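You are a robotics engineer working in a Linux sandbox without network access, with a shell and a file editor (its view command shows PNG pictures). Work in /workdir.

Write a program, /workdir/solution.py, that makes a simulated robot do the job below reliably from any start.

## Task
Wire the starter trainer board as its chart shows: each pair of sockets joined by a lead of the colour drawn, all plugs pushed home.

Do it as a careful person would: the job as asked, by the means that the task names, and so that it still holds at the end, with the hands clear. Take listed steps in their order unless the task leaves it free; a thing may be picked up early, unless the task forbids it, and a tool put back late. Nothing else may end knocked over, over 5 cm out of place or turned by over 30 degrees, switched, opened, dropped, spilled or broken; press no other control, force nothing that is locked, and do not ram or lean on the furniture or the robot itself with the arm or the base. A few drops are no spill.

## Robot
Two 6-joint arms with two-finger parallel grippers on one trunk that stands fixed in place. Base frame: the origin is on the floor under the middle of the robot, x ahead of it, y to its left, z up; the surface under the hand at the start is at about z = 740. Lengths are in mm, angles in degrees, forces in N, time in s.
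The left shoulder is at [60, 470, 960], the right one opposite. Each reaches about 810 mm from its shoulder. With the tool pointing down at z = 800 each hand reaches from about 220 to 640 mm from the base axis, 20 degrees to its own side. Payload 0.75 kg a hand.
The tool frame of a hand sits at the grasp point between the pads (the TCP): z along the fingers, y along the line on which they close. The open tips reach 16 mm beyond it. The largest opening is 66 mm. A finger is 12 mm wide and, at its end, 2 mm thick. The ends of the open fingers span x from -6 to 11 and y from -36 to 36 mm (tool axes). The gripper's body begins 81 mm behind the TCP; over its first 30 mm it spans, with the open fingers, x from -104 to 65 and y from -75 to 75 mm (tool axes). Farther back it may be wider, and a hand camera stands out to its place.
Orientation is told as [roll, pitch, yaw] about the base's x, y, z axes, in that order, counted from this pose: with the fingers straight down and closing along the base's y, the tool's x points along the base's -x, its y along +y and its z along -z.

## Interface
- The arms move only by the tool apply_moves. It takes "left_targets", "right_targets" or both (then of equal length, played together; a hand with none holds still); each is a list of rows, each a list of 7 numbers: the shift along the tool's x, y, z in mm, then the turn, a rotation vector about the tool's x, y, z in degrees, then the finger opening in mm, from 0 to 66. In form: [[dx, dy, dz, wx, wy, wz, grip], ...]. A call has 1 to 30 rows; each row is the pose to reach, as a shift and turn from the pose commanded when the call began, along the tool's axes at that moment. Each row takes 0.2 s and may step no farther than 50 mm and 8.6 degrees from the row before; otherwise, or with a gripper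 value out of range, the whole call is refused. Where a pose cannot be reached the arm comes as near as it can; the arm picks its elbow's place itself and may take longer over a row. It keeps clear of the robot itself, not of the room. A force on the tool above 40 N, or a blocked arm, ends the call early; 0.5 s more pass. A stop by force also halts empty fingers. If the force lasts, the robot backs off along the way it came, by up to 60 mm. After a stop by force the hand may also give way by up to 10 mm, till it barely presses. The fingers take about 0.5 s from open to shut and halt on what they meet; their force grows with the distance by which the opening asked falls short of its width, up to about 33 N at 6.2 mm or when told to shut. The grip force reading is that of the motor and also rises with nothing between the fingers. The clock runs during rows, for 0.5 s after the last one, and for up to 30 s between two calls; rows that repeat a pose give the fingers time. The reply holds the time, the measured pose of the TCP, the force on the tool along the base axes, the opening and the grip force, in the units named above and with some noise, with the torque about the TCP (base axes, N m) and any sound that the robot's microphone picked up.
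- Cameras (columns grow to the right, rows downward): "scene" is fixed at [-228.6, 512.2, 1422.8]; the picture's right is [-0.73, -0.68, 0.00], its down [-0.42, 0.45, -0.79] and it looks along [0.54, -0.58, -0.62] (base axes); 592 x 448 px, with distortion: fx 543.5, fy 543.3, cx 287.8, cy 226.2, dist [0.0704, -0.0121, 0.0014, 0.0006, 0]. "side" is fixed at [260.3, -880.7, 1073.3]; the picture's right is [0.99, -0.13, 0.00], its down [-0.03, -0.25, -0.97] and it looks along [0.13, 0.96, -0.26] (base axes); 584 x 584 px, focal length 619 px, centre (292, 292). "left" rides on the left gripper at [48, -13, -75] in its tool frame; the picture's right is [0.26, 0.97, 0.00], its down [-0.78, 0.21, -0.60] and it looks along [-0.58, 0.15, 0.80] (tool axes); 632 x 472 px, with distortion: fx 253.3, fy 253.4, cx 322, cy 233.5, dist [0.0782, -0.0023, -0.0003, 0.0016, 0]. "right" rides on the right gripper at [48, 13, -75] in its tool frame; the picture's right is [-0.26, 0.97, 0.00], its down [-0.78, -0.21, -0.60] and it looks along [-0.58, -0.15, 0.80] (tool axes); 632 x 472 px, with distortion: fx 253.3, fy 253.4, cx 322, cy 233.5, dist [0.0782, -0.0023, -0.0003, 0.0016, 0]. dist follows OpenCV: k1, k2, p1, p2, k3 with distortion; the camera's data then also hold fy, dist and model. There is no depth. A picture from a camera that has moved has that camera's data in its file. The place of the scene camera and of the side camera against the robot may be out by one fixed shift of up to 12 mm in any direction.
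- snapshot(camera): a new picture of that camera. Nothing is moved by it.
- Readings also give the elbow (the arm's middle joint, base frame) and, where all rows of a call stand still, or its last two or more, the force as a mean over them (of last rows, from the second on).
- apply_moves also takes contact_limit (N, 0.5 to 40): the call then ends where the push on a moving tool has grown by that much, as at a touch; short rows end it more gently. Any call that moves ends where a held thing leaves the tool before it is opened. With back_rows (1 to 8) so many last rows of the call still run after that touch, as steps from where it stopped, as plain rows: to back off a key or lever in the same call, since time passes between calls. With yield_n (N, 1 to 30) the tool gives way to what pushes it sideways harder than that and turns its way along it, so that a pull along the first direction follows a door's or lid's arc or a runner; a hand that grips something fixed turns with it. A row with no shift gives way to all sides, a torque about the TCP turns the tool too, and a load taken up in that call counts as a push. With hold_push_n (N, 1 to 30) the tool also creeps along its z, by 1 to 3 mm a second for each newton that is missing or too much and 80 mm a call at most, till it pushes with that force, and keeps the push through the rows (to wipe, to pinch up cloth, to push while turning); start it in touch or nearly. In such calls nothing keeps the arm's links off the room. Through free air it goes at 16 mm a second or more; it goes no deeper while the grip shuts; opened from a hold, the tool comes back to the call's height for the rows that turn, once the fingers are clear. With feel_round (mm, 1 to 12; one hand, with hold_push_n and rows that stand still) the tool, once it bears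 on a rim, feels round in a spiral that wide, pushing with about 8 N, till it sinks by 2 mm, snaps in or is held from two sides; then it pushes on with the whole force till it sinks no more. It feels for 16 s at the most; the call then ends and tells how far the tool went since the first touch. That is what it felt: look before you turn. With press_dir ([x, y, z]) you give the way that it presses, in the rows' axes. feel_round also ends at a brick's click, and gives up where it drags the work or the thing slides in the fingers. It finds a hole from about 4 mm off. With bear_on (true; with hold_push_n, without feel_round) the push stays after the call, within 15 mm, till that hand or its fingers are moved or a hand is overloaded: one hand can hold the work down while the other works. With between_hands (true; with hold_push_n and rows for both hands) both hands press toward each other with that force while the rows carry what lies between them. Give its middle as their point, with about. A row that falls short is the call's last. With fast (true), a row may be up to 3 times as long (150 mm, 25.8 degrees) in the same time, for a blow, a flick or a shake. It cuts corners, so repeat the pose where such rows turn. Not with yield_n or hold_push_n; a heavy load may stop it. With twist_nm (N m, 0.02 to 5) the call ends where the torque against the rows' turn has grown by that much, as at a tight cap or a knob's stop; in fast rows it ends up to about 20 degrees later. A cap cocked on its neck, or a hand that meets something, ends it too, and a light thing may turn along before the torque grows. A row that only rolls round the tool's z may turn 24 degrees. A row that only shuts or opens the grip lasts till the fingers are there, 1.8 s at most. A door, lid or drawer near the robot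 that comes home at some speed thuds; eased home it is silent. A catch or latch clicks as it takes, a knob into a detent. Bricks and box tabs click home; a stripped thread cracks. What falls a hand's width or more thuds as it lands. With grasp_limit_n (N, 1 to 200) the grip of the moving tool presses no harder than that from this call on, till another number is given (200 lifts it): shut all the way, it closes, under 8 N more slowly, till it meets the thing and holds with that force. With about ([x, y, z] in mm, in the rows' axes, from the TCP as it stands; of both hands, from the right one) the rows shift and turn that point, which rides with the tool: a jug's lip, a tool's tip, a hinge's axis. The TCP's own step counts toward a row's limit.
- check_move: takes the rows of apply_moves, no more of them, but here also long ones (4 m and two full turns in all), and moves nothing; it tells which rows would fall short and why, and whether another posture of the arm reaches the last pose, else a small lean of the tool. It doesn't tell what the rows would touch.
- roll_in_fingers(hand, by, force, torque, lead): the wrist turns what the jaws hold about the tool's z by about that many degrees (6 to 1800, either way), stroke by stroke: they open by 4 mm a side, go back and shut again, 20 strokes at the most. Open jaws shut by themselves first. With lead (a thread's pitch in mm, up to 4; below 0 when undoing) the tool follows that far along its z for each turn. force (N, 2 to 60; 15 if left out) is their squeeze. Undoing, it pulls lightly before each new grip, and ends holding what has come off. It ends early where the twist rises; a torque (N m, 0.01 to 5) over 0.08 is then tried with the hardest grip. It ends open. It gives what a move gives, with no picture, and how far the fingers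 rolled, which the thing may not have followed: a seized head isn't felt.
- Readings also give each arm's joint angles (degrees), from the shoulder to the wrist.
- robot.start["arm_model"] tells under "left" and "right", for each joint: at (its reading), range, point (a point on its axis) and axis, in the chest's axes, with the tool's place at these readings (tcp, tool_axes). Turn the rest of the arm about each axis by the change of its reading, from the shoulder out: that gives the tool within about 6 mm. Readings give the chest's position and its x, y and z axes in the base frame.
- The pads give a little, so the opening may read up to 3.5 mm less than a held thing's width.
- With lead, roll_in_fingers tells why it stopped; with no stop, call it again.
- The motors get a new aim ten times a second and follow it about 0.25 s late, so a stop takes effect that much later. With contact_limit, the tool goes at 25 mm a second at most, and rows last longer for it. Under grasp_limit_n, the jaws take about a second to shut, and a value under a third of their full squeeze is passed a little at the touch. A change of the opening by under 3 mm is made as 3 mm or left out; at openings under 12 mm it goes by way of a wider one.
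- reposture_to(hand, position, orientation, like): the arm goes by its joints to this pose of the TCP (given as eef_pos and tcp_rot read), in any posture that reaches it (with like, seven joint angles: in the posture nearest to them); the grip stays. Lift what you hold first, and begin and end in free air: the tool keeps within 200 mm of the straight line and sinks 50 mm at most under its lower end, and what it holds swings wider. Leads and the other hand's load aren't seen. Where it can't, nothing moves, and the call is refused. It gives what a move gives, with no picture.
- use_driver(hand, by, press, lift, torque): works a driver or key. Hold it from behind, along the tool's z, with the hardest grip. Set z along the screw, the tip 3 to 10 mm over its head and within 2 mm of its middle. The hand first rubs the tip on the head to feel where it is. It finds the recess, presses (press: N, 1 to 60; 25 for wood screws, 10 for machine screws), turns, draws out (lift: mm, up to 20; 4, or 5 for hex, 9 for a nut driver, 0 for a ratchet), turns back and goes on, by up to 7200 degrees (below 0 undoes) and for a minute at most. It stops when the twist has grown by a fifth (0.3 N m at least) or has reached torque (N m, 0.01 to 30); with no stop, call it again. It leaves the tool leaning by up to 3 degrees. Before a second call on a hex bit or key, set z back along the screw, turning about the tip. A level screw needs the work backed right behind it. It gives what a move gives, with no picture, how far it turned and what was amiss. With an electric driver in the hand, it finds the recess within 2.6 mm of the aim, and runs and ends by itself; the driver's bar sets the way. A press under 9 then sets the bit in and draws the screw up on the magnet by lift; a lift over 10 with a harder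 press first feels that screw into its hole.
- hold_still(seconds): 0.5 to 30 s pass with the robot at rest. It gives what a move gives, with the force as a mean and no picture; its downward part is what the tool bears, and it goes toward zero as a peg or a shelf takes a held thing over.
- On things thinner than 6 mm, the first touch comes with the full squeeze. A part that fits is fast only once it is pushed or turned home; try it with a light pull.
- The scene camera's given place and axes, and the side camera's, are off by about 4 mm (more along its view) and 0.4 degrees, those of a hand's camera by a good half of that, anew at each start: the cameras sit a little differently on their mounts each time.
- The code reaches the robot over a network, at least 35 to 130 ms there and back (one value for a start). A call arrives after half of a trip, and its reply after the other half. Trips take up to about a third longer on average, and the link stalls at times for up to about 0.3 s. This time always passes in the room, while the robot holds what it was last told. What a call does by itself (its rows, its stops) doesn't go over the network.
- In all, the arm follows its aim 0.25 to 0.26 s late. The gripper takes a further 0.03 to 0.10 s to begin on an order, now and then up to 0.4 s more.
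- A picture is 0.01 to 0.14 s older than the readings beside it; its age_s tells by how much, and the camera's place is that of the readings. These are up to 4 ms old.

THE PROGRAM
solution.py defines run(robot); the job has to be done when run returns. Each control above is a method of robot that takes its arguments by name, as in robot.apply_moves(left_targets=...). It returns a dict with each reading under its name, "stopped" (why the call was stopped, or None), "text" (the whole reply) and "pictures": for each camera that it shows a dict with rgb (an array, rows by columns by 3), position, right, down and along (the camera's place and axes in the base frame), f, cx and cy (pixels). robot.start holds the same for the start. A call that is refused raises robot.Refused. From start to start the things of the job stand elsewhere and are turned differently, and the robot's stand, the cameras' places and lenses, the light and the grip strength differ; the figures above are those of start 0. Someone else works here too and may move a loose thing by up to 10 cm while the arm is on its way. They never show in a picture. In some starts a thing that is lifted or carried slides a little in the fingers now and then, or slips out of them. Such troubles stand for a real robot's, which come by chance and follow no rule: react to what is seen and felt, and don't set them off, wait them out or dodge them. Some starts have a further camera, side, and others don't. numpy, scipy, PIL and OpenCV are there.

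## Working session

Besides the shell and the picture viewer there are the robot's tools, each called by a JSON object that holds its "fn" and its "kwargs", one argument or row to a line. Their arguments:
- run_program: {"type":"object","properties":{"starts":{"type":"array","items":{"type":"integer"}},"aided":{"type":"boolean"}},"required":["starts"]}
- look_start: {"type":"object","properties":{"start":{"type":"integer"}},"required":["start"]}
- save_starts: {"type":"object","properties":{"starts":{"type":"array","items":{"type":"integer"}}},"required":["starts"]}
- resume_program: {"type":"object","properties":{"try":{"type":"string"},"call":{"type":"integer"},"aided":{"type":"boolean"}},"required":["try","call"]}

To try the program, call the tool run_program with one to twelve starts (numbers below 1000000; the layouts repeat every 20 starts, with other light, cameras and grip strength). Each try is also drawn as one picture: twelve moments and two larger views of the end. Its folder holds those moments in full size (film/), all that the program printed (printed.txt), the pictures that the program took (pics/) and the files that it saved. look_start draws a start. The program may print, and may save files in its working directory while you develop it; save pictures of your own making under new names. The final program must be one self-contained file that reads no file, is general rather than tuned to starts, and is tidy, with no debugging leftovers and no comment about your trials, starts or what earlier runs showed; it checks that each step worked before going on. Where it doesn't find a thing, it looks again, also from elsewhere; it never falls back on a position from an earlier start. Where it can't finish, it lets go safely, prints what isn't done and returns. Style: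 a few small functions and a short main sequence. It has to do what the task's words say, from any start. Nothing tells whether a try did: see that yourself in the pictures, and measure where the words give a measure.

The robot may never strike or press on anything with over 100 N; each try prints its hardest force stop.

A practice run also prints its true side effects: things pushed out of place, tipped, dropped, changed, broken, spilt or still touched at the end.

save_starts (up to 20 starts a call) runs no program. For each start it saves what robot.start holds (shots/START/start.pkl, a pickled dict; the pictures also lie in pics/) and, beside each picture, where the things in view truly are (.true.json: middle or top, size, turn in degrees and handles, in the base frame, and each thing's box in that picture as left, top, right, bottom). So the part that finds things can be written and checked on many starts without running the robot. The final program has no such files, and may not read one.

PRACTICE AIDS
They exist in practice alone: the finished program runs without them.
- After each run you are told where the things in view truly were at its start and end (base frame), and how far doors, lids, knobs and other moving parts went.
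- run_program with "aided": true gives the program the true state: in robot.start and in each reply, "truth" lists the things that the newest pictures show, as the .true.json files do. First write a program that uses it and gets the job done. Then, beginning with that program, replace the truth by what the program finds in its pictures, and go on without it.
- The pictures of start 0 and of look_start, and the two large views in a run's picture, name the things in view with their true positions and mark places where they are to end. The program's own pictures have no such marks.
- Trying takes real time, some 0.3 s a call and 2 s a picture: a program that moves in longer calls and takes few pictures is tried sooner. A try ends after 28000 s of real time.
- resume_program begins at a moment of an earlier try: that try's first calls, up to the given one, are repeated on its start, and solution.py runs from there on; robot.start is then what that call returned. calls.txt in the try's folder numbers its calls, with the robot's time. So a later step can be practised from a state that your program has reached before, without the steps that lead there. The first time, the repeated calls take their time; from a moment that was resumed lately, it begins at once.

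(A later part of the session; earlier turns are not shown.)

```bash
cd /workdir && ls && wc -l src/*.py && cat src/e_steps.py
```

```text
__pycache__
build.sh
cal_t.py
catch.py
chart_t.py
clean.py
clean36.py
clean49.py
ease.py
final.py
glare_t.py
harness.py
helds.pkl
helds.py
hops.py
keep
lib.py
lifts.py
mock.py
mock2.py
mont.py
old
pics
plan_t.py
pushes.sh
rack_t.py
rackhole_t.py
relocate.py
replay.py
rod.py
runs
s604.py
s615.py
shifts.py
shots
show.py
solution.py
src
start0
stats.py
t1.py
t2.py
t3.py
t4.py
t5.py
t6.pkl
t6.py
t7.py
t8.py
t_fit.py
tipy.py
v
  147 src/a_geom.py
  223 src/b_arm.py
  228 src/c_vision.py
  134 src/d_job.py
   52 src/dev.py
  226 src/e_steps.py
   14 src/x1.py
   49 src/x2.py
   65 src/x3.py
   18 src/x4.py
   25 src/x5.py
   25 src/x6.py
   23 src/x7.py
    3 src/x8.py
    4 src/x9.py
 1236 total


# ---------------------------------------------------------------- the steps

def grasps(arm, plug, socket, way):
    """Azimuths of the hand at the rack and at the socket that bring the cord round to that way, the easiest first."""
    boots = np.array([unwound(azimuth_of(plug.boot), 90 * arm.sign), unwound(way, 120 * arm.sign)])
    offsets = np.array([-120, -90, -60, -45, 45, 60, 90, 120]) * arm.sign
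    margin = np.array([-10, 0, -3])
    for offset in sorted(offsets, key=lambda o: np.abs(boots + o - 110 * arm.sign).max() + abs(abs(o) - 75) / 2):
        here, there = (overhead(plug.top), boots[0] + offset, LEAN), (overhead(socket), boots[1] + offset, LEAN)
        pick = [(plug.top + margin, hand_axes(*here[1:])), (here[0], hand_axes(*here[1:]))]
        push = [(socket + UP * BODY + margin, hand_axes(there[1] + twist, LEAN)) for twist in (TWIST, -TWIST)]
        if arm.reaches(*route(arm.stance, here), *pick, *route(here, there), *push):
            trace('offset', offset * arm.sign)
            yield here[1], there[1]


def take(arm, plug, socket, way, attempt):
    """Grips the plug in its rack. Gives it as seen, and the hand's azimuths here and at the socket."""
    azimuth = (110 + 25 * attempt) * arm.sign
    arm.go(overhead(plug.top) - heading(azimuth) * 25, azimuth, -10, grip=24)
    view = arm.look()
    seen = locate(view, plug, plug.foot)
    seen.boot = find_boot(view, seen)
    choices = list(islice(grasps(arm, seen, socket, way), attempt + 1))
    if not choices:
        raise Trouble('no grasp is in reach')
    here, there = choices[attempt % len(choices)]
    R = hand_axes(here, LEAN)
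    arm.go(overhead(seen.top), here, LEAN, (seen.top + seen.axis * 30, swing(UP, seen.axis) @ R))
    seen = locate(arm.look(), seen, plug.foot)
    arm.settle((seen.top, swing(UP, seen.axis) @ R), 1)
    arm.set_grip(0)
    trace('closed', arm.width, arm.pose[0] - seen.top)
    if not arm.holds:
        raise Trouble('the fingers missed the plug')
    return seen, here, there


def in_fingers(arm, plug):
    """The plug just gripped, in the tool's frame."""
    held = plug.relative(*arm.pose)
    return replace(held, top=held.top * [1, 0, 1], axis=unit(held.axis * [1, 0, 1]))


def pull_out(arm, plug, held):
    """Lifts till the pin is seen clear, then steps toward the cord, which frees a cord hooked round the rack."""
    p, R = arm.pose
    for lift in range(22, 50, 6):
        arm.move((p + unit(UP + plug.axis) * lift, R), speed=7)
        held = refit_held(arm, arm.look(), held)
        trace('lifted', lift, arm.pose[0] - p, arm.reply[arm.side + '_force'], held.moved(*arm.pose).tip - plug.foot)
        if held.moved(*arm.pose).tip[2] > plug.foot[2] + 1:
            arm.move((p + plug.axis * (lift + 8) + plug.boot * 22, R), speed=7)
            trace('pulled', 0, arm.pose[0] - p, arm.reply[arm.side + '_force'])
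            return held
    raise Trouble('the plug does not come out')


def upright(held, R):
    """The tool axes nearest to R in which the held plug is upright."""
    return swing(R @ held.axis, UP) @ R


def sinks(arm, held, at, R, mouth):
    """Lowers the pin onto the mouth of a hole; whether it goes in under a light push and under a firmer one."""
    p, R_now = arm.pose
    arm.move((overhead(p, at[2] - 2), R_now), speed=4)
    arm.move((overhead(p, at[2] - 3), R_now), push=8)
    trace('hop', 0, 'ring', 0, 'pushed', held.moved(*arm.pose).tip - mouth)
    if held.moved(*arm.pose).tip[2] > mouth[2] - 3.5:
        return False
    with suppress(Trouble):
        arm.move(*[(overhead(at, arm.pose[0][2] - 1.5), R)] * 2, push=12)
    trace('push', 't12', arm.pose[0] - at, arm.reply[arm.side + '_force'], arm.reply[arm.side + '_gripper_force'], arm.snapped)
    return 6 < mouth[2] - held.moved(*arm.pose).tip[2] < PIN + 5 and length((arm.pose[0] - at)[:2]) < 4.5


def enter(arm, held, R, hole):
    """Sets the pin into the hole, looking before each try. Gives the tool's pose with the tip at the hole's mouth."""
    for nudge in [0, 0, *heading([180, 270, 90, 0, 225, 135, 315, 45]) * 1.5]:
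        view = arm.look()
        if not arm.holds:
            raise Trouble('the plug slipped out')
        held = refit_held(arm, view, held)
        mouth = find_hole(view, hole)
        trace('ring', mouth - hole)
        R = upright(held, R)
        at = mouth + nudge - R @ held.tip
        arm.settle((at + UP * 4, R), .6, held.tip)
        arm.snapped = False
        if sinks(arm, held, at, R, mouth) or arm.snapped:
            return at, R
        arm.fly((at + UP * 12, R), speed=6)
    raise Trouble('the pin does not go in')


def set_in(arm, held, azimuth, hole):
    """Carries the held plug to the hole and sets its pin in. A second try goes higher, to free a caught cord."""
    R = upright(held, hand_axes(azimuth, LEAN))
    hover = hole + UP * 15 - R @ held.tip
    for height in (CARRY_Z, CARRY_Z + 70):
        try:
            if arm.pose[0][2] < height - 20:
                arm.rise(height)
            arm.go(overhead(hole, height), azimuth, LEAN, (hover, R))
            if length(arm.pose[0] - hover) > 20:
                raise Trouble('the cord holds the hand back')
            return enter(arm, held, R, hole)
        except Trouble as trouble:
            trace('TROUBLE', 'set_in', trouble)
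            if not arm.holds or height > CARRY_Z:
                raise


def push_in(arm, at, R, socket):
    """Pushes ever harder till the plug snaps in or slides in the fingers. Twisting keeps the pin from binding."""
    held_by_its_end = length(at - socket) > BODY + PIN + 9
    for push in (12, 14) if held_by_its_end else (16, 18, 20, 23, 26):
        if arm.snapped or arm.pose[0][2] < at[2] - PIN - 5:
            break
        p, turns = overhead(at, arm.pose[0][2] - 1.5), [turn(UP * twist) for twist in (0, TWIST, -TWIST, 0)]
        with suppress(Trouble):
            arm.move(*[(socket + W @ (p - socket), W @ R) for W in turns], push=push)
        trace('push', 't%d' % push, arm.pose[0] - at, arm.reply[arm.side + '_force'], arm.reply[arm.side + '_gripper_force'], arm.snapped)
        if length((arm.pose[0] - at)[:2]) > 6 and not arm.snapped:
            raise Trouble('the pin slid off the socket')


def press_top(arm, plug, azimuth):
    """Presses with shut fingertips on a plug that stands in its socket: firmly, and harder till it has snapped in."""
    def shove(push):
        arm.move((overhead(at, arm.pose[0][2] - 1.5), R), push=push)
        trace('press', push, arm.pose[0] - at, arm.reply[arm.side + '_force'], arm.snapped)
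    R = hand_axes(azimuth, 0)
    arm.go(overhead(plug.top), azimuth, 0, (plug.top + UP * 22 - R @ NIB, R), grip=0)
    at = locate(arm.look(), plug, plug.foot).top - R @ NIB
    arm.settle((at + UP * 9, R), .8, NIB)
    arm.move((at + UP * 2, R), speed=4)
    for push in (6, 6, 12, 16, 20, 24, 28, 31):
        shove(push)
        if arm.pose[0][2] < at[2] - 14:
            break
        if arm.snapped and push >= 16:
            return shove(np.clip(push, 20, 24))
    raise Trouble('the fingertips do not get the plug in')


def press_home(bench, plug, socket, snapped):
    """Has the nearer arm press the plug all the way home."""
    arm = bench.use(bench.arms[int(socket[1] > 0)])
    arm.snapped = snapped
    for azimuth in (130, 100, 70):
        top = socket + UP * (BODY if arm.snapped else BODY + 2)
        try:
            return press_top(arm, replace(plug, top=top), azimuth * arm.sign)
        except Trouble as trouble:
            trace('TROUBLE', 'press', trouble)
            continue
        finally:
            arm.rise(CARRY_Z)
    raise Trouble('it is not in its socket, or does not go home')


def put_back(arm, held, azimuth, hole):
    """Sets the held plug all the way into its hole in the rack."""
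    at, R = set_in(arm, held, azimuth, hole)
    arm.move((at - UP * PIN, R), speed=3, push=8)
    trace('put back', arm.pose[0] - at, arm.reply[arm.side + '_force'])


def connect(bench, arm, plug, end):
    """Brings the plug from its rack into the socket. If that fails it goes back, to be taken another way."""
    socket, way = bench.sockets[end], CORD_WAYS[end] + bench.board[2]
    for attempt in range(4):
        held, arm.snapped = None, False
        try:
            seen, here, there = take(bench.use(arm), plug, socket, way, attempt)
            held = in_fingers(arm, seen)
            held = pull_out(arm, seen, held)
            push_in(arm, *set_in(arm, held, there, socket), socket)
            trace('SNAP' if arm.snapped else 'NO SNAP')
            arm.let_go(heading(way))
            break
        except Trouble as trouble:
            trace('TROUBLE', 'connect', trouble)
            if held and arm.holds:
                put_back(arm, held, here, seen.foot)
            arm.let_go()
    press_home(bench, plug, socket, arm.snapped)


def unseen(bench, moves):
    """The sockets in which no plug of the right colour is seen to stand."""
    views = [bench.use(arm).look_from(*stance, grip=0) for arm in bench.arms[::-1] for stance in CHECKING]
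    tops = bench.sockets + UP * BODY
    trace('check', [round(presence(views, plug.colour, tops[[end]])[0], 2) for _, plug, end in moves])
    return [end for _, plug, end in moves if presence(views, plug.colour, tops[[end]]) < .2]


def wire(bench):
    """Finds the kit, reads the chart, brings each plug home and looks the board over."""
    leads = find_kit(bench)
    moves = plan(read_chart(bench), leads)
    for arm, plug, end in moves:
        trace('====', NAMES[end], arm.side, plug.colour)
        try:
            connect(bench, arm, plug, end)
        except Trouble as trouble:
            print(f'Not done: the {plug.colour} plug for socket {NAMES[end]}; {trouble}.')
            bench.busy.let_go()
    for end in unseen(bench, moves):
        print(f'Not done: no plug is seen in socket {NAMES[end]}.')


def run(robot):
    bench = Bench(robot)
    try:
        wire(bench)
        bench.busy.park()
    except (Trouble, robot.Refused) as trouble:
        print(f'Not done: {trouble}.')
        with suppress(Trouble, robot.Refused):
            bench.busy.let_go()
            bench.busy.park()
```

```bash
cd /workdir && cat src/a_geom.py src/b_arm.py
```

```text
"""Wires the starter trainer board as its chart shows. Lengths are in mm, angles in degrees."""
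import copy
from contextlib import suppress
from dataclasses import dataclass, replace
from functools import lru_cache, partial
from itertools import combinations, islice

import cv2
import numpy as np
from scipy import ndimage
from scipy.optimize import least_squares
from scipy.spatial import cKDTree
from scipy.spatial.transform import Rotation

UP = np.array([0., 0., 1.])

# The board's sockets in the order in which they are best filled: x and y from its middle, and the
# azimuth in which a cord leaves them clear of their neighbours and of the board's tall parts.
SOCKETS = {'1': (-52, -15, -120), '96': (52, -66, -135), '4': (-52, -125, -105), 'A1': (52, -116, -160),
           '0B': (52, 64, -25), 'A2': (52, -144, -20), '3': (-52, -95, -125), '2': (-52, 15, -60),
           '97': (52, 18, 185), '+A': (52, 148, 130), '95': (52, -38, 200), '+B': (52, 120, 225),
           'X2': (-52, 125, 70), '0A': (52, 92, 120), 'X1': (-52, 95, 30), '98': (52, -10, 60)}
NAMES = list(SOCKETS)
LAYOUT, CORD_WAYS = np.array(list(SOCKETS.values())) * [1., 1, 0], np.array(list(SOCKETS.values()))[:, 2]
SOCKET_Z, RACKED_TOP_Z, CARRY_Z = 778., 792., 885.
RADIUS, HOLE, BOOT_AT, BODY, PIN = 6., 2.2, 21., 30., 16.    # of a plug; the boot is counted from its top
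LEAN, TWIST = 15, 12    # of the hand that holds a plug
NIB = UP * 16    # the fingertips in the tool's frame
COLOURS = {'red': (160, 39, 34), 'yellow': (185, 152, 22), 'green': (42, 92, 54), 'blue': (50, 76, 145)}
HUE_CARE = {'red': 1.5, 'yellow': 2, 'green': .8, 'blue': .8}    # red and yellow are near to wood


class Trouble(Exception):
    """A step did not work."""


# ---------------------------------------------------------------- geometry

def turn(degrees):
    return cv2.Rodrigues(np.radians(np.asarray(degrees, float)))[0]


def turn_of(R):
    return Rotation.from_matrix(R).as_rotvec(degrees=True)


def length(v):
    return np.linalg.norm(v, axis=-1)


def unit(v):
    return v / np.maximum(length(v), 1e-9)[..., None]


def heading(azimuth):
    a = np.radians(azimuth)
    return np.stack([np.cos(a), np.sin(a), 0 * a], -1)


def azimuth_of(v):
    return np.degrees(np.arctan2(v[1], v[0]))


def unwound(azimuth, near):
    """The azimuth, give or take full turns, that lies nearest to near."""
    return (azimuth - near + 180) % 360 - 180 + near


def angle_between(a, b):
    return np.degrees(np.arccos(np.clip(np.sum(unit(a) * unit(b), -1), -1, 1)))


def swing(a, b):
    """The least rotation that takes direction a to direction b."""
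    return turn(unit(np.cross(a, b)) * angle_between(a, b))


def nearest_rotation(columns):
    U, _, V = np.linalg.svd(np.array(columns, float).T)
    return U @ V


def between(start, end, most_shift, most_turn):
    """Poses in even steps after start, up to end."""
    (p0, R0), (p1, R1) = start, end
    w = turn_of(R1 @ R0.T)
    n = int(max(length(p1 - p0) / most_shift, length(w) / most_turn)) + 1
    return [(p0 + (p1 - p0) * k / n, turn(w * k / n) @ R0) for k in range(1, n + 1)]


def hand_axes(azimuth, lean):
    """Tool axes with the camera toward the azimuth and the hand leaning over to that side."""
    return turn([0, 0, azimuth - 180]) @ turn([0, 180 - lean, 0])


def route(start, end):
    """Poses between two stances (place, azimuth, lean), with the wrist turning through the azimuths between."""
    steps = np.linspace(0, 1, int(abs(end[1] - start[1]) / 60) + 2)[1:]
    stances = [[a + (b - a) * t for a, b in zip(start, end)] for t in steps]
    return [(p, hand_axes(azimuth, lean)) for p, azimuth, lean in stances]


def overhead(p, z=CARRY_Z):
    return np.r_[p[:2], z]


class View:
    """A picture with its camera."""

    def __init__(self, picture):
        self.rgb, self.white = picture['rgb'], np.ones(3)
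        self.pos = np.array(picture['position'], float)
        self.R = nearest_rotation([picture['right'], picture['down'], picture['along']])
        f = picture['f']
        self.K = np.array([[f, 0, picture['cx']], [0, picture.get('fy', f), picture['cy']], [0, 0, 1.]])
        self.dist = np.array(picture.get('dist', np.zeros(5)), float)

    def placed(self, pos, R):
        view = copy.copy(self)
        view.pos, view.R = pos, R
        return view

    def pixels(self, points):
        q = (np.asarray(points, float) - self.pos) @ self.R
        depth = np.maximum(q[..., 2], 1.)
        x, y = np.clip(q[..., 0] / depth, -3, 3), np.clip(q[..., 1] / depth, -3, 3)
        r = x * x + y * y
        k1, k2, p1, p2, k3 = self.dist
        gain = 1 + r * (k1 + r * (k2 + r * k3))
        x, y = x * gain + 2 * p1 * x * y + p2 * (r + 2 * x * x), y * gain + p1 * (r + 2 * y * y) + 2 * p2 * x * y
        return np.stack([self.K[0, 0] * x + self.K[0, 2], self.K[1, 1] * y + self.K[1, 2]], -1)

    def sees(self, points, margin=8):
        uv, size = self.pixels(points), np.array(self.rgb.shape[1::-1])
        return np.all((uv > margin) & (uv < size - margin), -1) & ((points - self.pos) @ self.R[:, 2] > 20)

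    def sample(self, image, points):
        uv = self.pixels(points)
        return ndimage.map_coordinates(image, [uv[..., 1], uv[..., 0]], order=1)

    def plan(self, centre, half, scale):
        """The picture laid out on the level square about centre, with scale pixels to the mm."""
        steps = np.arange(-round(half * scale), round(half * scale) + 1) / scale
        X, Y = np.meshgrid(steps, steps, indexing='ij')
        uv = self.pixels(centre + np.stack([X, Y, 0 * X], -1)).astype(np.float32)
        return cv2.remap(self.rgb, uv[..., 0], uv[..., 1], cv2.INTER_LINEAR)


# ---------------------------------------------------------------- the arms

class Arm:
    """One arm, driven in true coordinates: it allows for its joints' offsets, sag and friction."""

    JOINTS = [0, 1, 3, 4, 5, 6]
    STIFFNESS = np.array([1.2, 4, 4, 1, 1.5, 1])    # N m a degree
    DROOP = np.array([0, -.22, .12, 0, -.1, 0])    # degrees for each 100 mm of reach
    NUDGED = np.array([.5, 0, 0, 1, 1, 0])
    ERROR_SPREAD = np.r_[1, 1, 1, 3, 3, 4, 2, 2, 2, .25, .25, .25, 6, 6, 4]

    def __init__(self, robot, side):
        self.robot, self.side = robot, side
        self.sign = s = 1 if side == 'left' else -1
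        model, chest = robot.start['arm_model'][side], np.array(robot.start['chest position'])
        self.q0 = np.array(model['at'])[self.JOINTS]
        self.points = np.array(model['point'])[self.JOINTS] + chest
        self.axes = unit(np.array(model['axis'])[self.JOINTS])
        self.tcp0, self.R0 = np.array(model['tcp']) + chest, nearest_rotation(model['tool_axes'])
        self.mount_p = np.array([47.7, -12.63 * s, -74.75])
        self.mount_R = nearest_rotation([[.256 * s, .9667, 0], [-.776, .2055 * s, -.5963], [-.5765, .1527 * s, .8027]])
        self.errors = np.zeros(15)    # joint offsets, shift and turn of the camera's mount, shift of the shoulder
        self.lag = np.array([[-.16, -2.15, -.75, -.35, -.45, -.3], [.16, -.1, .1, .35, .35, .3]])
        self.grip, self.white, self.snapped = 66., None, False
        self.bias = self.tool_under(View(robot.start['pictures'][side]))[0] - robot.start[side + '_eef_pos']
        self.note(robot.start)
        self.resync()

    def chain(self, q):
        """Place, axes and Jacobian of the tool at these joint angles."""
        R, t, axes, points = np.eye(3), np.zeros(3), [], []
        for axis, point, angle in zip(self.axes, self.points, q - self.q0):
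            axes.append(R @ axis)
            points.append(R @ point + t)
            R = R @ turn(axis * angle)
            t = points[-1] - R @ point
        p, axes = R @ self.tcp0 + t, np.array(axes)
        return p, R @ self.R0, np.vstack([np.radians(np.cross(axes, p - np.array(points))).T, axes.T])

    def true_chain(self, q):
        p, R, J = self.chain(q + self.errors[:6])
        return p + self.errors[12:], R, J

    @staticmethod
    def joints_for(pose, q, chain):
        for _ in range(30):
            p, R, J = chain(q)
            miss = np.r_[pose[0] - p, turn_of(pose[1] @ R.T)]
            if np.abs(miss).max() < .003:
                break
            step = np.linalg.solve(J.T @ J + .002 * np.eye(6), J.T @ miss)
            q = q + step * min(1, 15 / np.abs(step).max())
        return q

    @property
    def pose(self):
        return self.true_chain(self.q)[:2]

    @property
    def holds(self):
        return self.grip == 0 and self.width > 8

    def read_pose(self, reply):
        R = Rotation.from_euler('xyz', reply[self.side + '_tcp_rot'], degrees=True).as_matrix()
        return reply[self.side + '_eef_pos'] + self.bias, R @ hand_axes(180, 0)

    def note(self, reply):
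        self.reply, self.width = reply, reply[self.side + '_width']
        self.snapped = 'snap' in reply['text'] or (self.snapped and 'pop' not in reply['text'])
        rough = np.array(reply[self.side + '_joint angles'])[self.JOINTS]
        self.q = self.joints_for(self.read_pose(reply), rough, self.chain)

    def tool_under(self, view):
        """The tool's pose as read, from the place of its camera."""
        R = view.R @ self.mount_R.T
        return view.pos - R @ self.mount_p, R

    def camera(self, view):
        """The view with its camera where it truly was."""
        p, R, _ = self.true_chain(view.q)
        return view.placed(p + R @ (self.mount_p + self.errors[6:9]), R @ turn(self.errors[9:12]) @ self.mount_R)

    def look(self):
        view = View(self.robot.snapshot(camera=self.side)['pictures'][self.side])
        self.white = view.white = white_of(view) if self.white is None else self.white
        view.q = self.q = self.joints_for(self.tool_under(view), self.q, self.chain)
        return self.camera(view)

    def rows(self, poses, grip):
        p0, R0 = self.aim
        rows = [[*(R0.T @ (p - p0)), *turn_of(R0.T @ R), grip] for p, R in poses]
        return {self.side + '_targets': np.array(rows, float).tolist()}

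    def play(self, aims, **options):
        """Sends aims for the joints to the motors."""
        poses = [self.aim]
        for q in aims:
            poses += between(poses[-1], self.chain(q)[:2], 48, 8.4)
        for k in range(1, len(poses), 30):
            self.note(self.robot.apply_moves(**self.rows(poses[k:k + 30], self.grip), **options))
            self.aim, self.q_aim = poses[k:k + 30][-1], aims[-1]
            if self.reply['stopped'] or 'out of reach' in self.reply['text']:
                reason = self.reply['stopped'] or 'a pose is out of reach'
                self.resync()
                raise Trouble(reason)

    def path(self, q, poses, speed):
        """Joint angles in small steps from q through the poses."""
        here, path = self.true_chain(q)[:2], [q]
        for pose in poses:
            for step in between(here, pose, speed, 6.5):
                path.append(self.joints_for(step, path[-1], self.true_chain))
                if length(self.true_chain(path[-1])[0] - step[0]) > 1:
                    raise Trouble('a pose is out of reach')
            here = pose
        return path[1:]

    def reaches(self, *poses):
        """Whether the arm can go through the poses, with its elbow well bent and its wrist short of its ends."""
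        joints = [self.q]
        try:
            for pose in poses:
                joints.append(self.path(joints[-1], [pose], 60)[-1])
        except Trouble:
            return False
        rows = self.rows([self.chain(q)[:2] for q in joints[1:]], self.grip)
        easy = all(q[2] > 35 and abs(q[5]) < 162 for q in joints[1:])
        return easy and 'fall short' not in self.robot.check_move(**rows)['text']

    def give(self, q, push=0):
        """How far the joints give under the arm's weight and a push downward."""
        levers = -np.degrees(self.true_chain(q)[2][2])
        return self.DROOP * (levers[1] - 450) / 100 + levers / 1000 * push / self.STIFFNESS

    def move(self, *poses, grip=None, speed=22, push=0):
        """Goes through the poses, speed mm a row, each joint led by its friction; push is a force downward."""
        self.grip = self.grip if grip is None else grip
        start, here, way, aims = self.q, self.q, np.zeros(6), []
        for q in self.path(self.q, poses, speed):
            moves = np.abs(q - here) > .04
            way, here = np.where(moves, np.sign(q - here), way), np.where(moves, q, here)
            aims.append(q + self.give(q, push) + self.lag.mean(0) + way * (self.lag[1] - self.lag[0]) / 2)
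        self.play(aims + aims[-1:])
        self.way = way * (way * (self.q - start) > .25)

    def learn_friction(self):
        """Notes by how much the joints stayed behind their aims, for either way of moving."""
        lag = self.q_aim - self.q - self.give(self.q)
        for j in np.nonzero(self.way)[0]:
            k = int(self.way[j] > 0)
            self.lag[k, j] += .3 * np.clip(lag[j] - self.lag[k, j], -.5, .5)

    def fly(self, *poses, **options):
        """A move that ends in free air."""
        self.move(*poses, **options)
        self.learn_friction()

    def settle(self, pose, within, point=np.zeros(3)):
        """Comes to the pose, then nudges the lighter joints until that point of the tool is over its place."""
        self.fly(pose, speed=8)
        goal, aim = pose[0] + pose[1] @ point, self.q_aim
        for k in range(8):
            p, R, J = self.true_chain(self.q)
            miss = goal - p - R @ point
            if length(miss[:2]) < within:
                break
            levers = (J[:3] + np.radians(np.cross(J[3:].T, R @ point)).T)[:2] * self.NUDGED
            step = self.NUDGED * (np.linalg.pinv(levers) @ miss[:2])
            edge = self.q + self.give(self.q) + np.where(step > 0, self.lag[1], self.lag[0]) * .8
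            ahead = np.where(step > 0, np.maximum(aim, edge), np.minimum(aim, edge))
            aim = np.where(np.abs(step) > .03, ahead + .8 * step, aim)
            self.play([aim] * 2)
        trace('settle', k, -miss)

    def resync(self):
        """At the start and after a stop the commanded pose is not known well; this sets it anew."""
        self.aim, self.q_aim = self.read_pose(self.reply), self.q
        p, angles, joints = (self.reply[self.side + name] for name in ('_eef_pos', '_tcp_rot', '_joint angles'))
        with suppress(self.robot.Refused):
            self.note(self.robot.reposture_to(hand=self.side, position=p, orientation=angles, like=joints))

    def set_grip(self, grip):
        self.grip = grip
        self.play([self.q_aim] * 2)

    def rise(self, z, speed=10):
        p, R = self.pose
        self.move((np.r_[p[:2], max(z, p[2])], R), speed=speed)

    @property
    def stance(self):
        """The hand's place, azimuth (as far round as its wrist is wound) and lean."""
        p, R = self.pose
        azimuth = unwound(azimuth_of(np.cross(UP, R[:, 1])), (180 + self.q[5] - self.q[0]) * self.sign)
        return p, azimuth, -np.degrees(np.arcsin(R[2, 0]))

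    def go(self, p, azimuth, lean, *then, **options):
        self.fly(*route(self.stance, (p, azimuth, lean)), *then, **options)

    def look_from(self, p, azimuth, lean, **options):
        """A picture from a stance (mirrored for the right arm), or from as near to it as the arm comes."""
        with suppress(Trouble):
            self.go(np.array(p) * [1., self.sign, 1], azimuth * self.sign, lean, **options)
        return self.look()

    def let_go(self, boot=UP):
        """Eases off, opens and rises clear, a little away from the plug's boot. If a finger sticks, it opens wider."""
        for grip in (20, 26, 30):
            p, R = self.pose
            self.move((p, R))
            self.set_grip(max(self.grip, grip))
            across = np.cross(UP, R[:, 1])
            p = p - 5 * across * (across @ boot)
            self.move((p + UP * 2, R), (p + UP * 30, R), speed=10)
            trace('rose', self.pose[0][2] - p[2], self.reply[self.side + '_force'], self.pose[0] - p)
            if self.pose[0][2] > p[2] + 13:
                break
        self.rise(CARRY_Z, 22)

    def park(self):
        self.rise(CARRY_Z, 22)
        self.go(np.array([300., 330 * self.sign, 1000]), 150 * self.sign, 0)
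```

```bash
cd /workdir && cat src/c_vision.py src/d_job.py
```

```text
# ---------------------------------------------------------------- seeing

def find_rings(view, centre, reach, scale=3, inner=HOLE, outer=7, size=9, least=.75, shines=(-1,)):
    """Middles of bright rings with a dark hole on the level of centre, the best first."""
    steps = np.arange(-round(size * scale), round(size * scale) + 1) / scale
    r = np.hypot(*np.meshgrid(steps, steps)).astype(np.float32)
    disc, hole = (cv2.GaussianBlur(np.clip((edge - r) * scale + .5, 0, 1), (0, 0), .5 * scale)
                  for edge in (outer, inner))
    plan = view.plan(centre, reach + size, scale).max(2).astype(np.float32)
    m = np.max([cv2.matchTemplate(plan, disc + shine * hole, cv2.TM_CCOEFF_NORMED) for shine in shines], 0)
    peaks = (m == ndimage.maximum_filter(m, 4 * scale + 1)) & (m > least)
    i, j = np.nonzero(peaks[1:-1, 1:-1]) + np.ones((2, 1), int)
    fine = [(a - b) / np.minimum(2 * (a - 2 * m[i, j] + b), -1e-6)
            for a, b in ((m[i - 1, j], m[i + 1, j]), (m[i, j - 1], m[i, j + 1]))]
    found = np.c_[i + fine[0] - len(m) // 2, j + fine[1] - len(m) // 2, 0 * i] / scale + centre
    return found[np.argsort(-m[i, j])][:60]


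def find_hole(view, hole):
    """Where the hole is seen near its place: a socket's, dark or glaring, or a plain one in a rack."""
    ringed, plain = find_rings(view, hole, 4, least=.6, shines=(-1, .3, 2)), find_rings(view, hole, 4, outer=99, size=5)
    return [*ringed, *plain, hole][0]


def match_layout(rings, layout):
    """Which of the rings are which sockets."""
    found, model = rings[:, :2] @ [1, 1j], layout[:, :2] @ [1, 1j]
    a, b = np.triu_indices(len(found), 1)
    c, d = np.nonzero(np.abs(model[:, None] - model) > 90)
    gain = (found[a] - found[b])[:, None] / (model[c] - model[d])
    i, j = np.nonzero((np.abs(np.abs(gain) - 1) < .25) & (gain.real > .5))
    if not len(i):
        return [], []
    placed = found[a[i], None] + gain[i, j, None] * (model - model[c[j], None])
    gaps, nearest = cKDTree(rings[:, :2]).query(np.stack([placed.real, placed.imag], -1))
    best = np.clip(1 - gaps / 10, 0, 1).sum(1).argmax()
    sockets = np.nonzero(gaps[best] < 8)[0]
    return sockets, nearest[best, sockets]


def hue_of(colour):
    return unit(COLOURS[colour] - np.mean(COLOURS[colour]))


@lru_cache(maxsize=12)
def likeness(view, colour):
    """How far each pixel shows this colour of lead, from 0 to 1, in light or shade."""
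    rgb = cv2.GaussianBlur(view.rgb.astype(np.float32), (0, 0), .8) / view.white
    tint = np.array(COLOURS[colour], float)
    hue, window = hue_of(colour), np.ones((5, 5))
    strength = np.maximum(rgb @ hue - HUE_CARE[colour] * np.abs(rgb @ np.cross(hue, unit(np.ones(3)))), 0)
    least = 7 + .75 * length(tint - tint.mean()) / tint.mean() * cv2.erode(rgb.mean(2), window)
    full = cv2.GaussianBlur(np.maximum(cv2.dilate(strength, window), least), (0, 0), 1)
    return np.minimum(strength / full, 1)


def find_chart(view, yaw):
    """For a chart turned by yaw: how many dots fit, the view in its frame, and the map of the board onto it."""
    easel, model = turn(UP * yaw) @ turn([0, -60, 0]), LAYOUT * [.85, 1.06, 0]
    view = view.placed((view.pos - [580, 0, 850]) @ easel, easel.T @ view.R)
    dots = find_rings(view, np.zeros(3), 320, scale=1, inner=4.5, outer=99, size=7, least=.72)
    i, j = match_layout(dots, model)
    if len(i) < 12:
        return 0, view, None
    onto, fits = cv2.findHomography(LAYOUT[i, :2], dots[j, :2], cv2.RANSAC, 2)
    return fits.sum(), view, onto


def trace_chart(view):
    """For each colour and two of the chart's dots, how well a line or an arc of that colour joins them."""
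    count, view, onto = max((find_chart(view, yaw) for yaw in range(-35, 36, 5)), key=lambda found: found[0])
    trace('dots', count)
    if count < 12:
        return 0
    rgb = cv2.GaussianBlur(view.rgb.astype(np.float32), (0, 0), .6)
    tints = rgb / (cv2.dilate(rgb, np.ones((13, 13))) + 5) @ np.array([hue_of(colour) for colour in COLOURS]).T
    inks = np.clip(tints / .07, 0, 1) * (tints == tints.max(2, keepdims=True))
    t = np.linspace(.08, .92, 30)[:, None]
    bows = np.arange(-90., 91)[:, None, None] * 4 * t * (1 - t) * [1, 0, 0]
    joined = np.zeros((len(COLOURS), len(NAMES), len(NAMES)))
    for a, b in combinations(range(len(NAMES)), 2):
        curves = (LAYOUT[a] * t + LAYOUT[b] * (1 - t) + bows + UP) @ onto.T
        points = curves / curves[..., 2:] - UP
        joined[:, a, b] = [view.sample(ink, points).mean(1).max() for ink in inks.transpose(2, 0, 1)]
    return joined


def chart_pairs(joined):
    """The best joins that use each socket once, as (colour, socket, socket)."""
    joined, pairs = joined.copy(), []
    while joined.max() > .65:
        colour, *ends = np.unravel_index(joined.argmax(), joined.shape)
        trace('join', list(COLOURS)[colour], NAMES[ends[0]], NAMES[ends[1]], round(joined.max(), 2))
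        pairs.append((list(COLOURS)[colour], *ends))
        joined[:, ends] = joined[:, :, ends] = 0
    return sorted(pairs, key=lambda pair: pair[1])


@dataclass(eq=False)
class Plug:
    colour: str
    top: np.ndarray
    axis: np.ndarray    # from the pin to the top
    boot: np.ndarray    # the way the cord leaves

    @property
    def foot(self):
        return self.top - self.axis * BODY

    @property
    def tip(self):
        return self.foot - self.axis * PIN

    def moved(self, p, R):
        return replace(self, top=p + R @ self.top, axis=R @ self.axis, boot=R @ self.boot)

    def relative(self, p, R):
        return self.moved(-R.T @ p, R.T)


def find_boot(view, plug):
    """The way in which the cord leaves the plug."""
    ways = heading(np.arange(0., 360, 3)) @ swing(UP, plug.axis).T
    along = plug.top - plug.axis * BOOT_AT + ways[:, None] * np.linspace(8, 26, 10)[:, None]
    alike = likeness(view, plug.colour)
    flanks = sum(view.sample(alike, along + np.cross(plug.axis, ways)[:, None] * d) for d in (-5, 5))
    score = (view.sample(alike, along) - .3 * flanks).mean(1)
    return ways[ndimage.gaussian_filter1d(score, 2, mode='wrap').argmax()]


def outline(tops, axes, eye):
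    """Parts of the outlines of plugs as seen from the eye, each as points and their outward ways."""
    tops, axes = tops[:, None], axes[:, None]
    sight = unit(tops - axes * BODY / 2 - eye)
    side = unit(np.cross(axes, sight))
    facing = -np.sum(axes * sight, -1, keepdims=True)
    across, upward = np.cross(side, axes) * np.sign(facing), np.cross(sight, side)

    def arc(centre, radius, angles):
        cos, sin, _ = heading(angles).T[..., None]
        return centre + radius * (cos * side + sin * across), unit(cos * side * np.abs(facing) + sin * upward)
    flank, half = tops - axes * np.linspace(2, BODY - 2, 8)[:, None], np.linspace(15, 165, 9)
    hole, outward = arc(tops, HOLE, np.arange(0, 360, 45))
    return {'left': (flank - (RADIUS - .4) * side, -side), 'right': (flank + (RADIUS - .4) * side, side),
            'foot': arc(tops - axes * (BODY - .3), RADIUS - .3, half + 180),
            'rim': arc(tops - axes * .3, RADIUS - .3, half),
            'hole': (hole, -outward), 'glare': arc(tops, .7 - RADIUS, half)}


def fitness(view, colour, tops, axes, width):
    """How well the outlines of plugs lie on the edges of that colour, up to 1. A top that glares has no colour."""
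    alike, edge = likeness(view, colour), {}
    for part, (points, ways) in outline(tops, axes, view.pos).items():
        step = ways * (width * length(points - view.pos) / view.K[0, 0])[..., None]
        edge[part] = (view.sample(alike, points - step) - view.sample(alike, points + step)).sum(1) / 42
    facing = np.sum(axes * unit(view.pos - tops + axes * BODY / 2), 1)
    top = np.maximum(edge['rim'] + edge['hole'] * np.clip(3 * facing - .5, 0, 1), edge['glare'])
    return edge['left'] + edge['right'] + edge['foot'] + top


def presence(views, colour, tops):
    """How well upright plugs of the colour are seen with their tops at these places."""
    scores = [fitness(view, colour, tops, UP + 0 * tops, 2.5) * view.sees(tops) for view in views]
    return np.sort(scores, 0)[-3:].mean(0)


def fit_plug(view, plug, shift, tilt, cost):
    """The pose near that of the plug which fits the view best, and its fitness; cost weighs against unlikely poses."""
    random = np.random.default_rng(0)
    mean = np.r_[plug.top - plug.axis * BODY / 2, plug.axis * BODY / 2]
    spread = np.diag([shift] * 3 + [np.radians(tilt) * BODY / 2] * 3)
    for width in np.geomspace(3, 1.3, 14):
        tries = mean + random.standard_normal((400, 6)) @ spread
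        tries[0] = mean
        axes = unit(tries[:, 3:])
        tries[:, 3:] = axes * BODY / 2
        tops = tries[:, :3] + tries[:, 3:]
        best = tries[np.argsort(cost(tops, axes) - fitness(view, plug.colour, tops, axes, width))[:30]]
        spread = np.linalg.cholesky((best - mean).T @ (best - mean) / 30 + .1 * spread.T @ spread + 1e-4 * np.eye(6)).T
        mean = best[:15].mean(0)
    axis = unit(mean[3:])
    top = mean[:3] + axis * BODY / 2
    fitted = replace(plug, top=top, axis=axis, boot=swing(plug.axis, axis) @ plug.boot)
    return fitted, fitness(view, plug.colour, top[None], axis[None], 2)[0]


def locate(view, plug, hole):
    """The plug as it is seen to stand in the hole, near the pose that it was thought to have."""
    def cost(tops, axes):
        miss = tops - axes * BODY - hole
        return ((length(miss[:, :2]) / 2) ** 2 + (miss[:, 2] / .7) ** 2 + (length(axes[:, :2]) / .12) ** 2) / 120
    seen, score = fit_plug(view, plug, 3, 7, cost)
    trace('locate', seen.top, seen.axis, 'foot', seen.foot - hole, 'boot %.0f score %.2f' % (azimuth_of(seen.boot), score))
    if score < .2:
        raise Trouble('the plug is not seen')
    return seen


def white_of(view):
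    """The camera's colour cast."""
    rgb = view.rgb.reshape(-1, 3).astype(float)
    pale = rgb[(rgb.min(1) > .7 * rgb.max(1)) & (rgb.max(1) > 70) & (rgb.max(1) < 250)]
    return pale.mean(0) / pale.mean()


def fit_held(view, pose, held, slack, shift, tilt):
    """A plug between the fingers, in the tool's frame. Only with slack may it lie askew or at another distance."""
    (p, R), plug = pose, held.moved(*pose)

    def cost(tops, axes):
        aside, askew, swung = (tops - p) @ R[:, 1], axes @ R[:, 1], length(axes - plug.axis)
        farther = length(tops - view.pos) - length(plug.top - view.pos)
        return (aside ** 2 + (swung / .2) ** 2 + (askew / .03 / slack) ** 2 + (farther / .3 / slack) ** 2) / 120
    seen, score = fit_plug(view, plug, shift, tilt, cost)
    return seen.relative(p, R), score


def refit_held(arm, view, held):
    """The held plug as seen now. Its distance shows poorly, so that is kept unless the plug has slid."""
    seen, score = fit_held(view, arm.pose, held, slack=1, shift=2, tilt=7)
    guess = replace(held, top=NIB / 4, axis=UP @ hand_axes(0, LEAN))
    slid, slid_score = fit_held(view, arm.pose, guess, slack=15, shift=5, tilt=15)
    if slid_score > score + .15 or length(seen.top - held.top) > 4 or held.top[2] > 8:
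        trace('SLID', seen.top, score)
        seen, score = slid, slid_score
    trace('held', arm.width, seen.top, 'tip', seen.tip, seen.tip - held.tip, 'score %.2f' % score)
    return seen if score > .2 else held


# ---------------------------------------------------------------- the bench

SURVEY = [([330, 40, 990], 180, -15), ([300, 60, 920], 180, 15), ([340, 90, 910], 235, 0),
          ([300, 100, 930], 135, -5), ([290, 170, 900], 100, 15), ([380, 20, 880], 120, 15),
          ([350, 210, 900], 60, 15), ([420, 220, 960], 100, -15), ([300, 220, 960], 100, -15)]
READING = [([390, 0, 950], 180, 68), ([380, 80, 950], 180, 74), ([400, -60, 950], 180, 62), ([340, 0, 960], 180, 72)]
CHECKING = [([330, 40, 980], 180, -15), ([320, 120, 940], 130, -15), ([390, 110, 940], 100, -15),
            ([370, 40, 930], 130, 0), ([290, 30, 940], 160, -10)]


class Bench:
    """The two arms and what they have seen of the board."""

    def __init__(self, robot):
        self.arms = [Arm(robot, 'right'), Arm(robot, 'left')]
        self.busy = self.arms[1]
        self.board = None    # x, y and turn
        self.sights = []    # (arm, view, sockets, their pixels)

    def beside_board(self, points):
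        """Points given from the board's middle and along its edges, in the base frame."""
        return points @ turn(UP * self.board[2]).T + [*self.board[:2], 0]

    @property
    def sockets(self):
        return self.beside_board(LAYOUT + UP * SOCKET_Z)

    def use(self, arm):
        """Parks the other arm."""
        if self.busy is not arm:
            self.busy.park()
        self.busy = arm
        return arm

    def calibrate(self):
        """Finds the board's pose and the arms' errors that best explain where the sockets were seen."""
        def misses(x):
            self.board, self.arms[0].errors, self.arms[1].errors = x[:3], x[3:18], x[18:]
            sockets = self.sockets
            seen = [(arm.camera(view).pixels(sockets[i]) - uv).ravel() for arm, view, i, uv in self.sights]
            return np.concatenate(seen + [arm.errors / arm.ERROR_SPREAD / 4 for arm in self.arms])
        start = np.concatenate([self.board] + [arm.errors for arm in self.arms])
        fit = least_squares(misses, start, loss='soft_l1', f_scale=.5, max_nfev=12)
        misses(fit.x)
        trace('cal', self.board, self.arms[0].errors, self.arms[1].errors, np.percentile(np.abs(fit.fun), [50, 90]))

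    def find_board(self, view):
        """The sockets in the view, found by their pattern."""
        rings = find_rings(view, np.array([330, 0, SOCKET_Z]), 230, 2)
        i, j = match_layout(rings, LAYOUT)
        trace('match', len(rings), len(i))
        if len(i) < 9:
            return {}
        if self.board is None:
            gain, middle = np.polyfit(LAYOUT[i, :2] @ [1, 1j], rings[j, :2] @ [1, 1j], 1)
            self.board = np.array([middle.real, middle.imag, np.angle(gain, deg=True)])
        return dict(zip(i, rings[j]))

    def sight(self, arm, view):
        """Calibrates with the sockets in one more view."""
        known = sum(sight[0] is arm for sight in self.sights)
        seen = self.find_board(view) if known < 2 else {}
        if known and not seen:
            near = [i for i, socket in enumerate(self.sockets) if view.sees(socket) and length(socket - view.pos) < 330]
            seen = {i: ring for i in near for ring in find_rings(view, self.sockets[i], 6)[:1]}
        trace('sight', len(seen))
        if len(seen) >= 3:
            self.sights.append((arm, view, list(seen), view.pixels(list(seen.values()))))
            self.calibrate()

    def survey(self, arm, shift):
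        """Looks at the board and at the rack on the arm's side from several stances."""
        views = []
        for p, azimuth, lean in SURVEY:
            views.append(self.use(arm).look_from(p + shift, azimuth, lean, grip=66))
            self.sight(arm, views[-1])
        return views


def find_leads(bench, arm, views):
    """The leads in the rack on the arm's side of the board as (arm, near plug, far plug), from near to far."""
    X, Y = np.meshgrid(np.arange(-150., 180, 2), np.arange(180., 270, 2) * arm.sign)
    tops = bench.beside_board(np.stack([X, Y, RACKED_TOP_Z + 0 * X], -1))
    views, leads = [arm.camera(view) for view in views], []
    for colour in COLOURS:
        score = presence(views, colour, tops.reshape(-1, 3)).reshape(X.shape)
        found = tops[(score == ndimage.maximum_filter(score, 15)) & (score > .3)]
        trace(colour, found[:, :2].tolist())
        plugs = [Plug(colour, top, UP, heading(90 * arm.sign)) for top in sorted(found, key=lambda top: top[0])]
        leads += [(arm, near, far) for near, far in zip(plugs[::2], plugs[1::2]) if length(near.top - far.top) < 50]
    return leads


def read_chart(bench):
    """The chart's wiring as (colour, socket, socket)."""
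    joined = np.zeros((len(COLOURS), len(NAMES), len(NAMES)))
    for arm in bench.arms[::-1]:
        for stance in READING:
            joined = np.maximum(joined, trace_chart(bench.use(arm).look_from(*stance, grip=0)))
            pairs = chart_pairs(joined)
            if 2 * len(pairs) == len(NAMES):
                return pairs
    raise Trouble('the chart cannot be read')


def find_kit(bench):
    """Finds the board and the leads, calibrating the arms on the way."""
    for shift in np.array([[0, 0, 0], [25, 25, 0], [-15, 10, 25]]):
        views = {arm: bench.survey(arm, shift) for arm in bench.arms}
        if all(sum(sight[0] is arm for sight in bench.sights) >= 4 for arm in bench.arms):
            leads = [lead for arm in bench.arms for lead in find_leads(bench, arm, views[arm])]
            if 2 * len(leads) >= len(NAMES):
                return leads
    raise Trouble('the board or a lead is not found')


def plan(pairs, leads):
    """The plugs to move, in order, as (arm, plug, socket). A lead's ends are so chosen that its loop is not twisted."""
    moves = []
    for colour, *ends in pairs:
        side, fitting = LAYOUT[ends, 1].mean(), [lead for lead in leads if lead[1].colour == colour]
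        if not fitting:
            raise Trouble(f'a {colour} lead is missing')
        lead = min(fitting, key=lambda lead: (lead[0].sign * side < 0, lead[1].top[0]))
        leads = [other for other in leads if other is not lead]
        arm, *plugs = lead
        ways = heading(CORD_WAYS[ends])
        first, second = LAYOUT[ends] + 60 * ways
        if np.cross(ways.sum(0), first - second)[2] * arm.sign < 0:
            plugs.reverse()
        moves += [(arm, plug, end) for plug, end in zip(plugs, ends)]
    return moves
```

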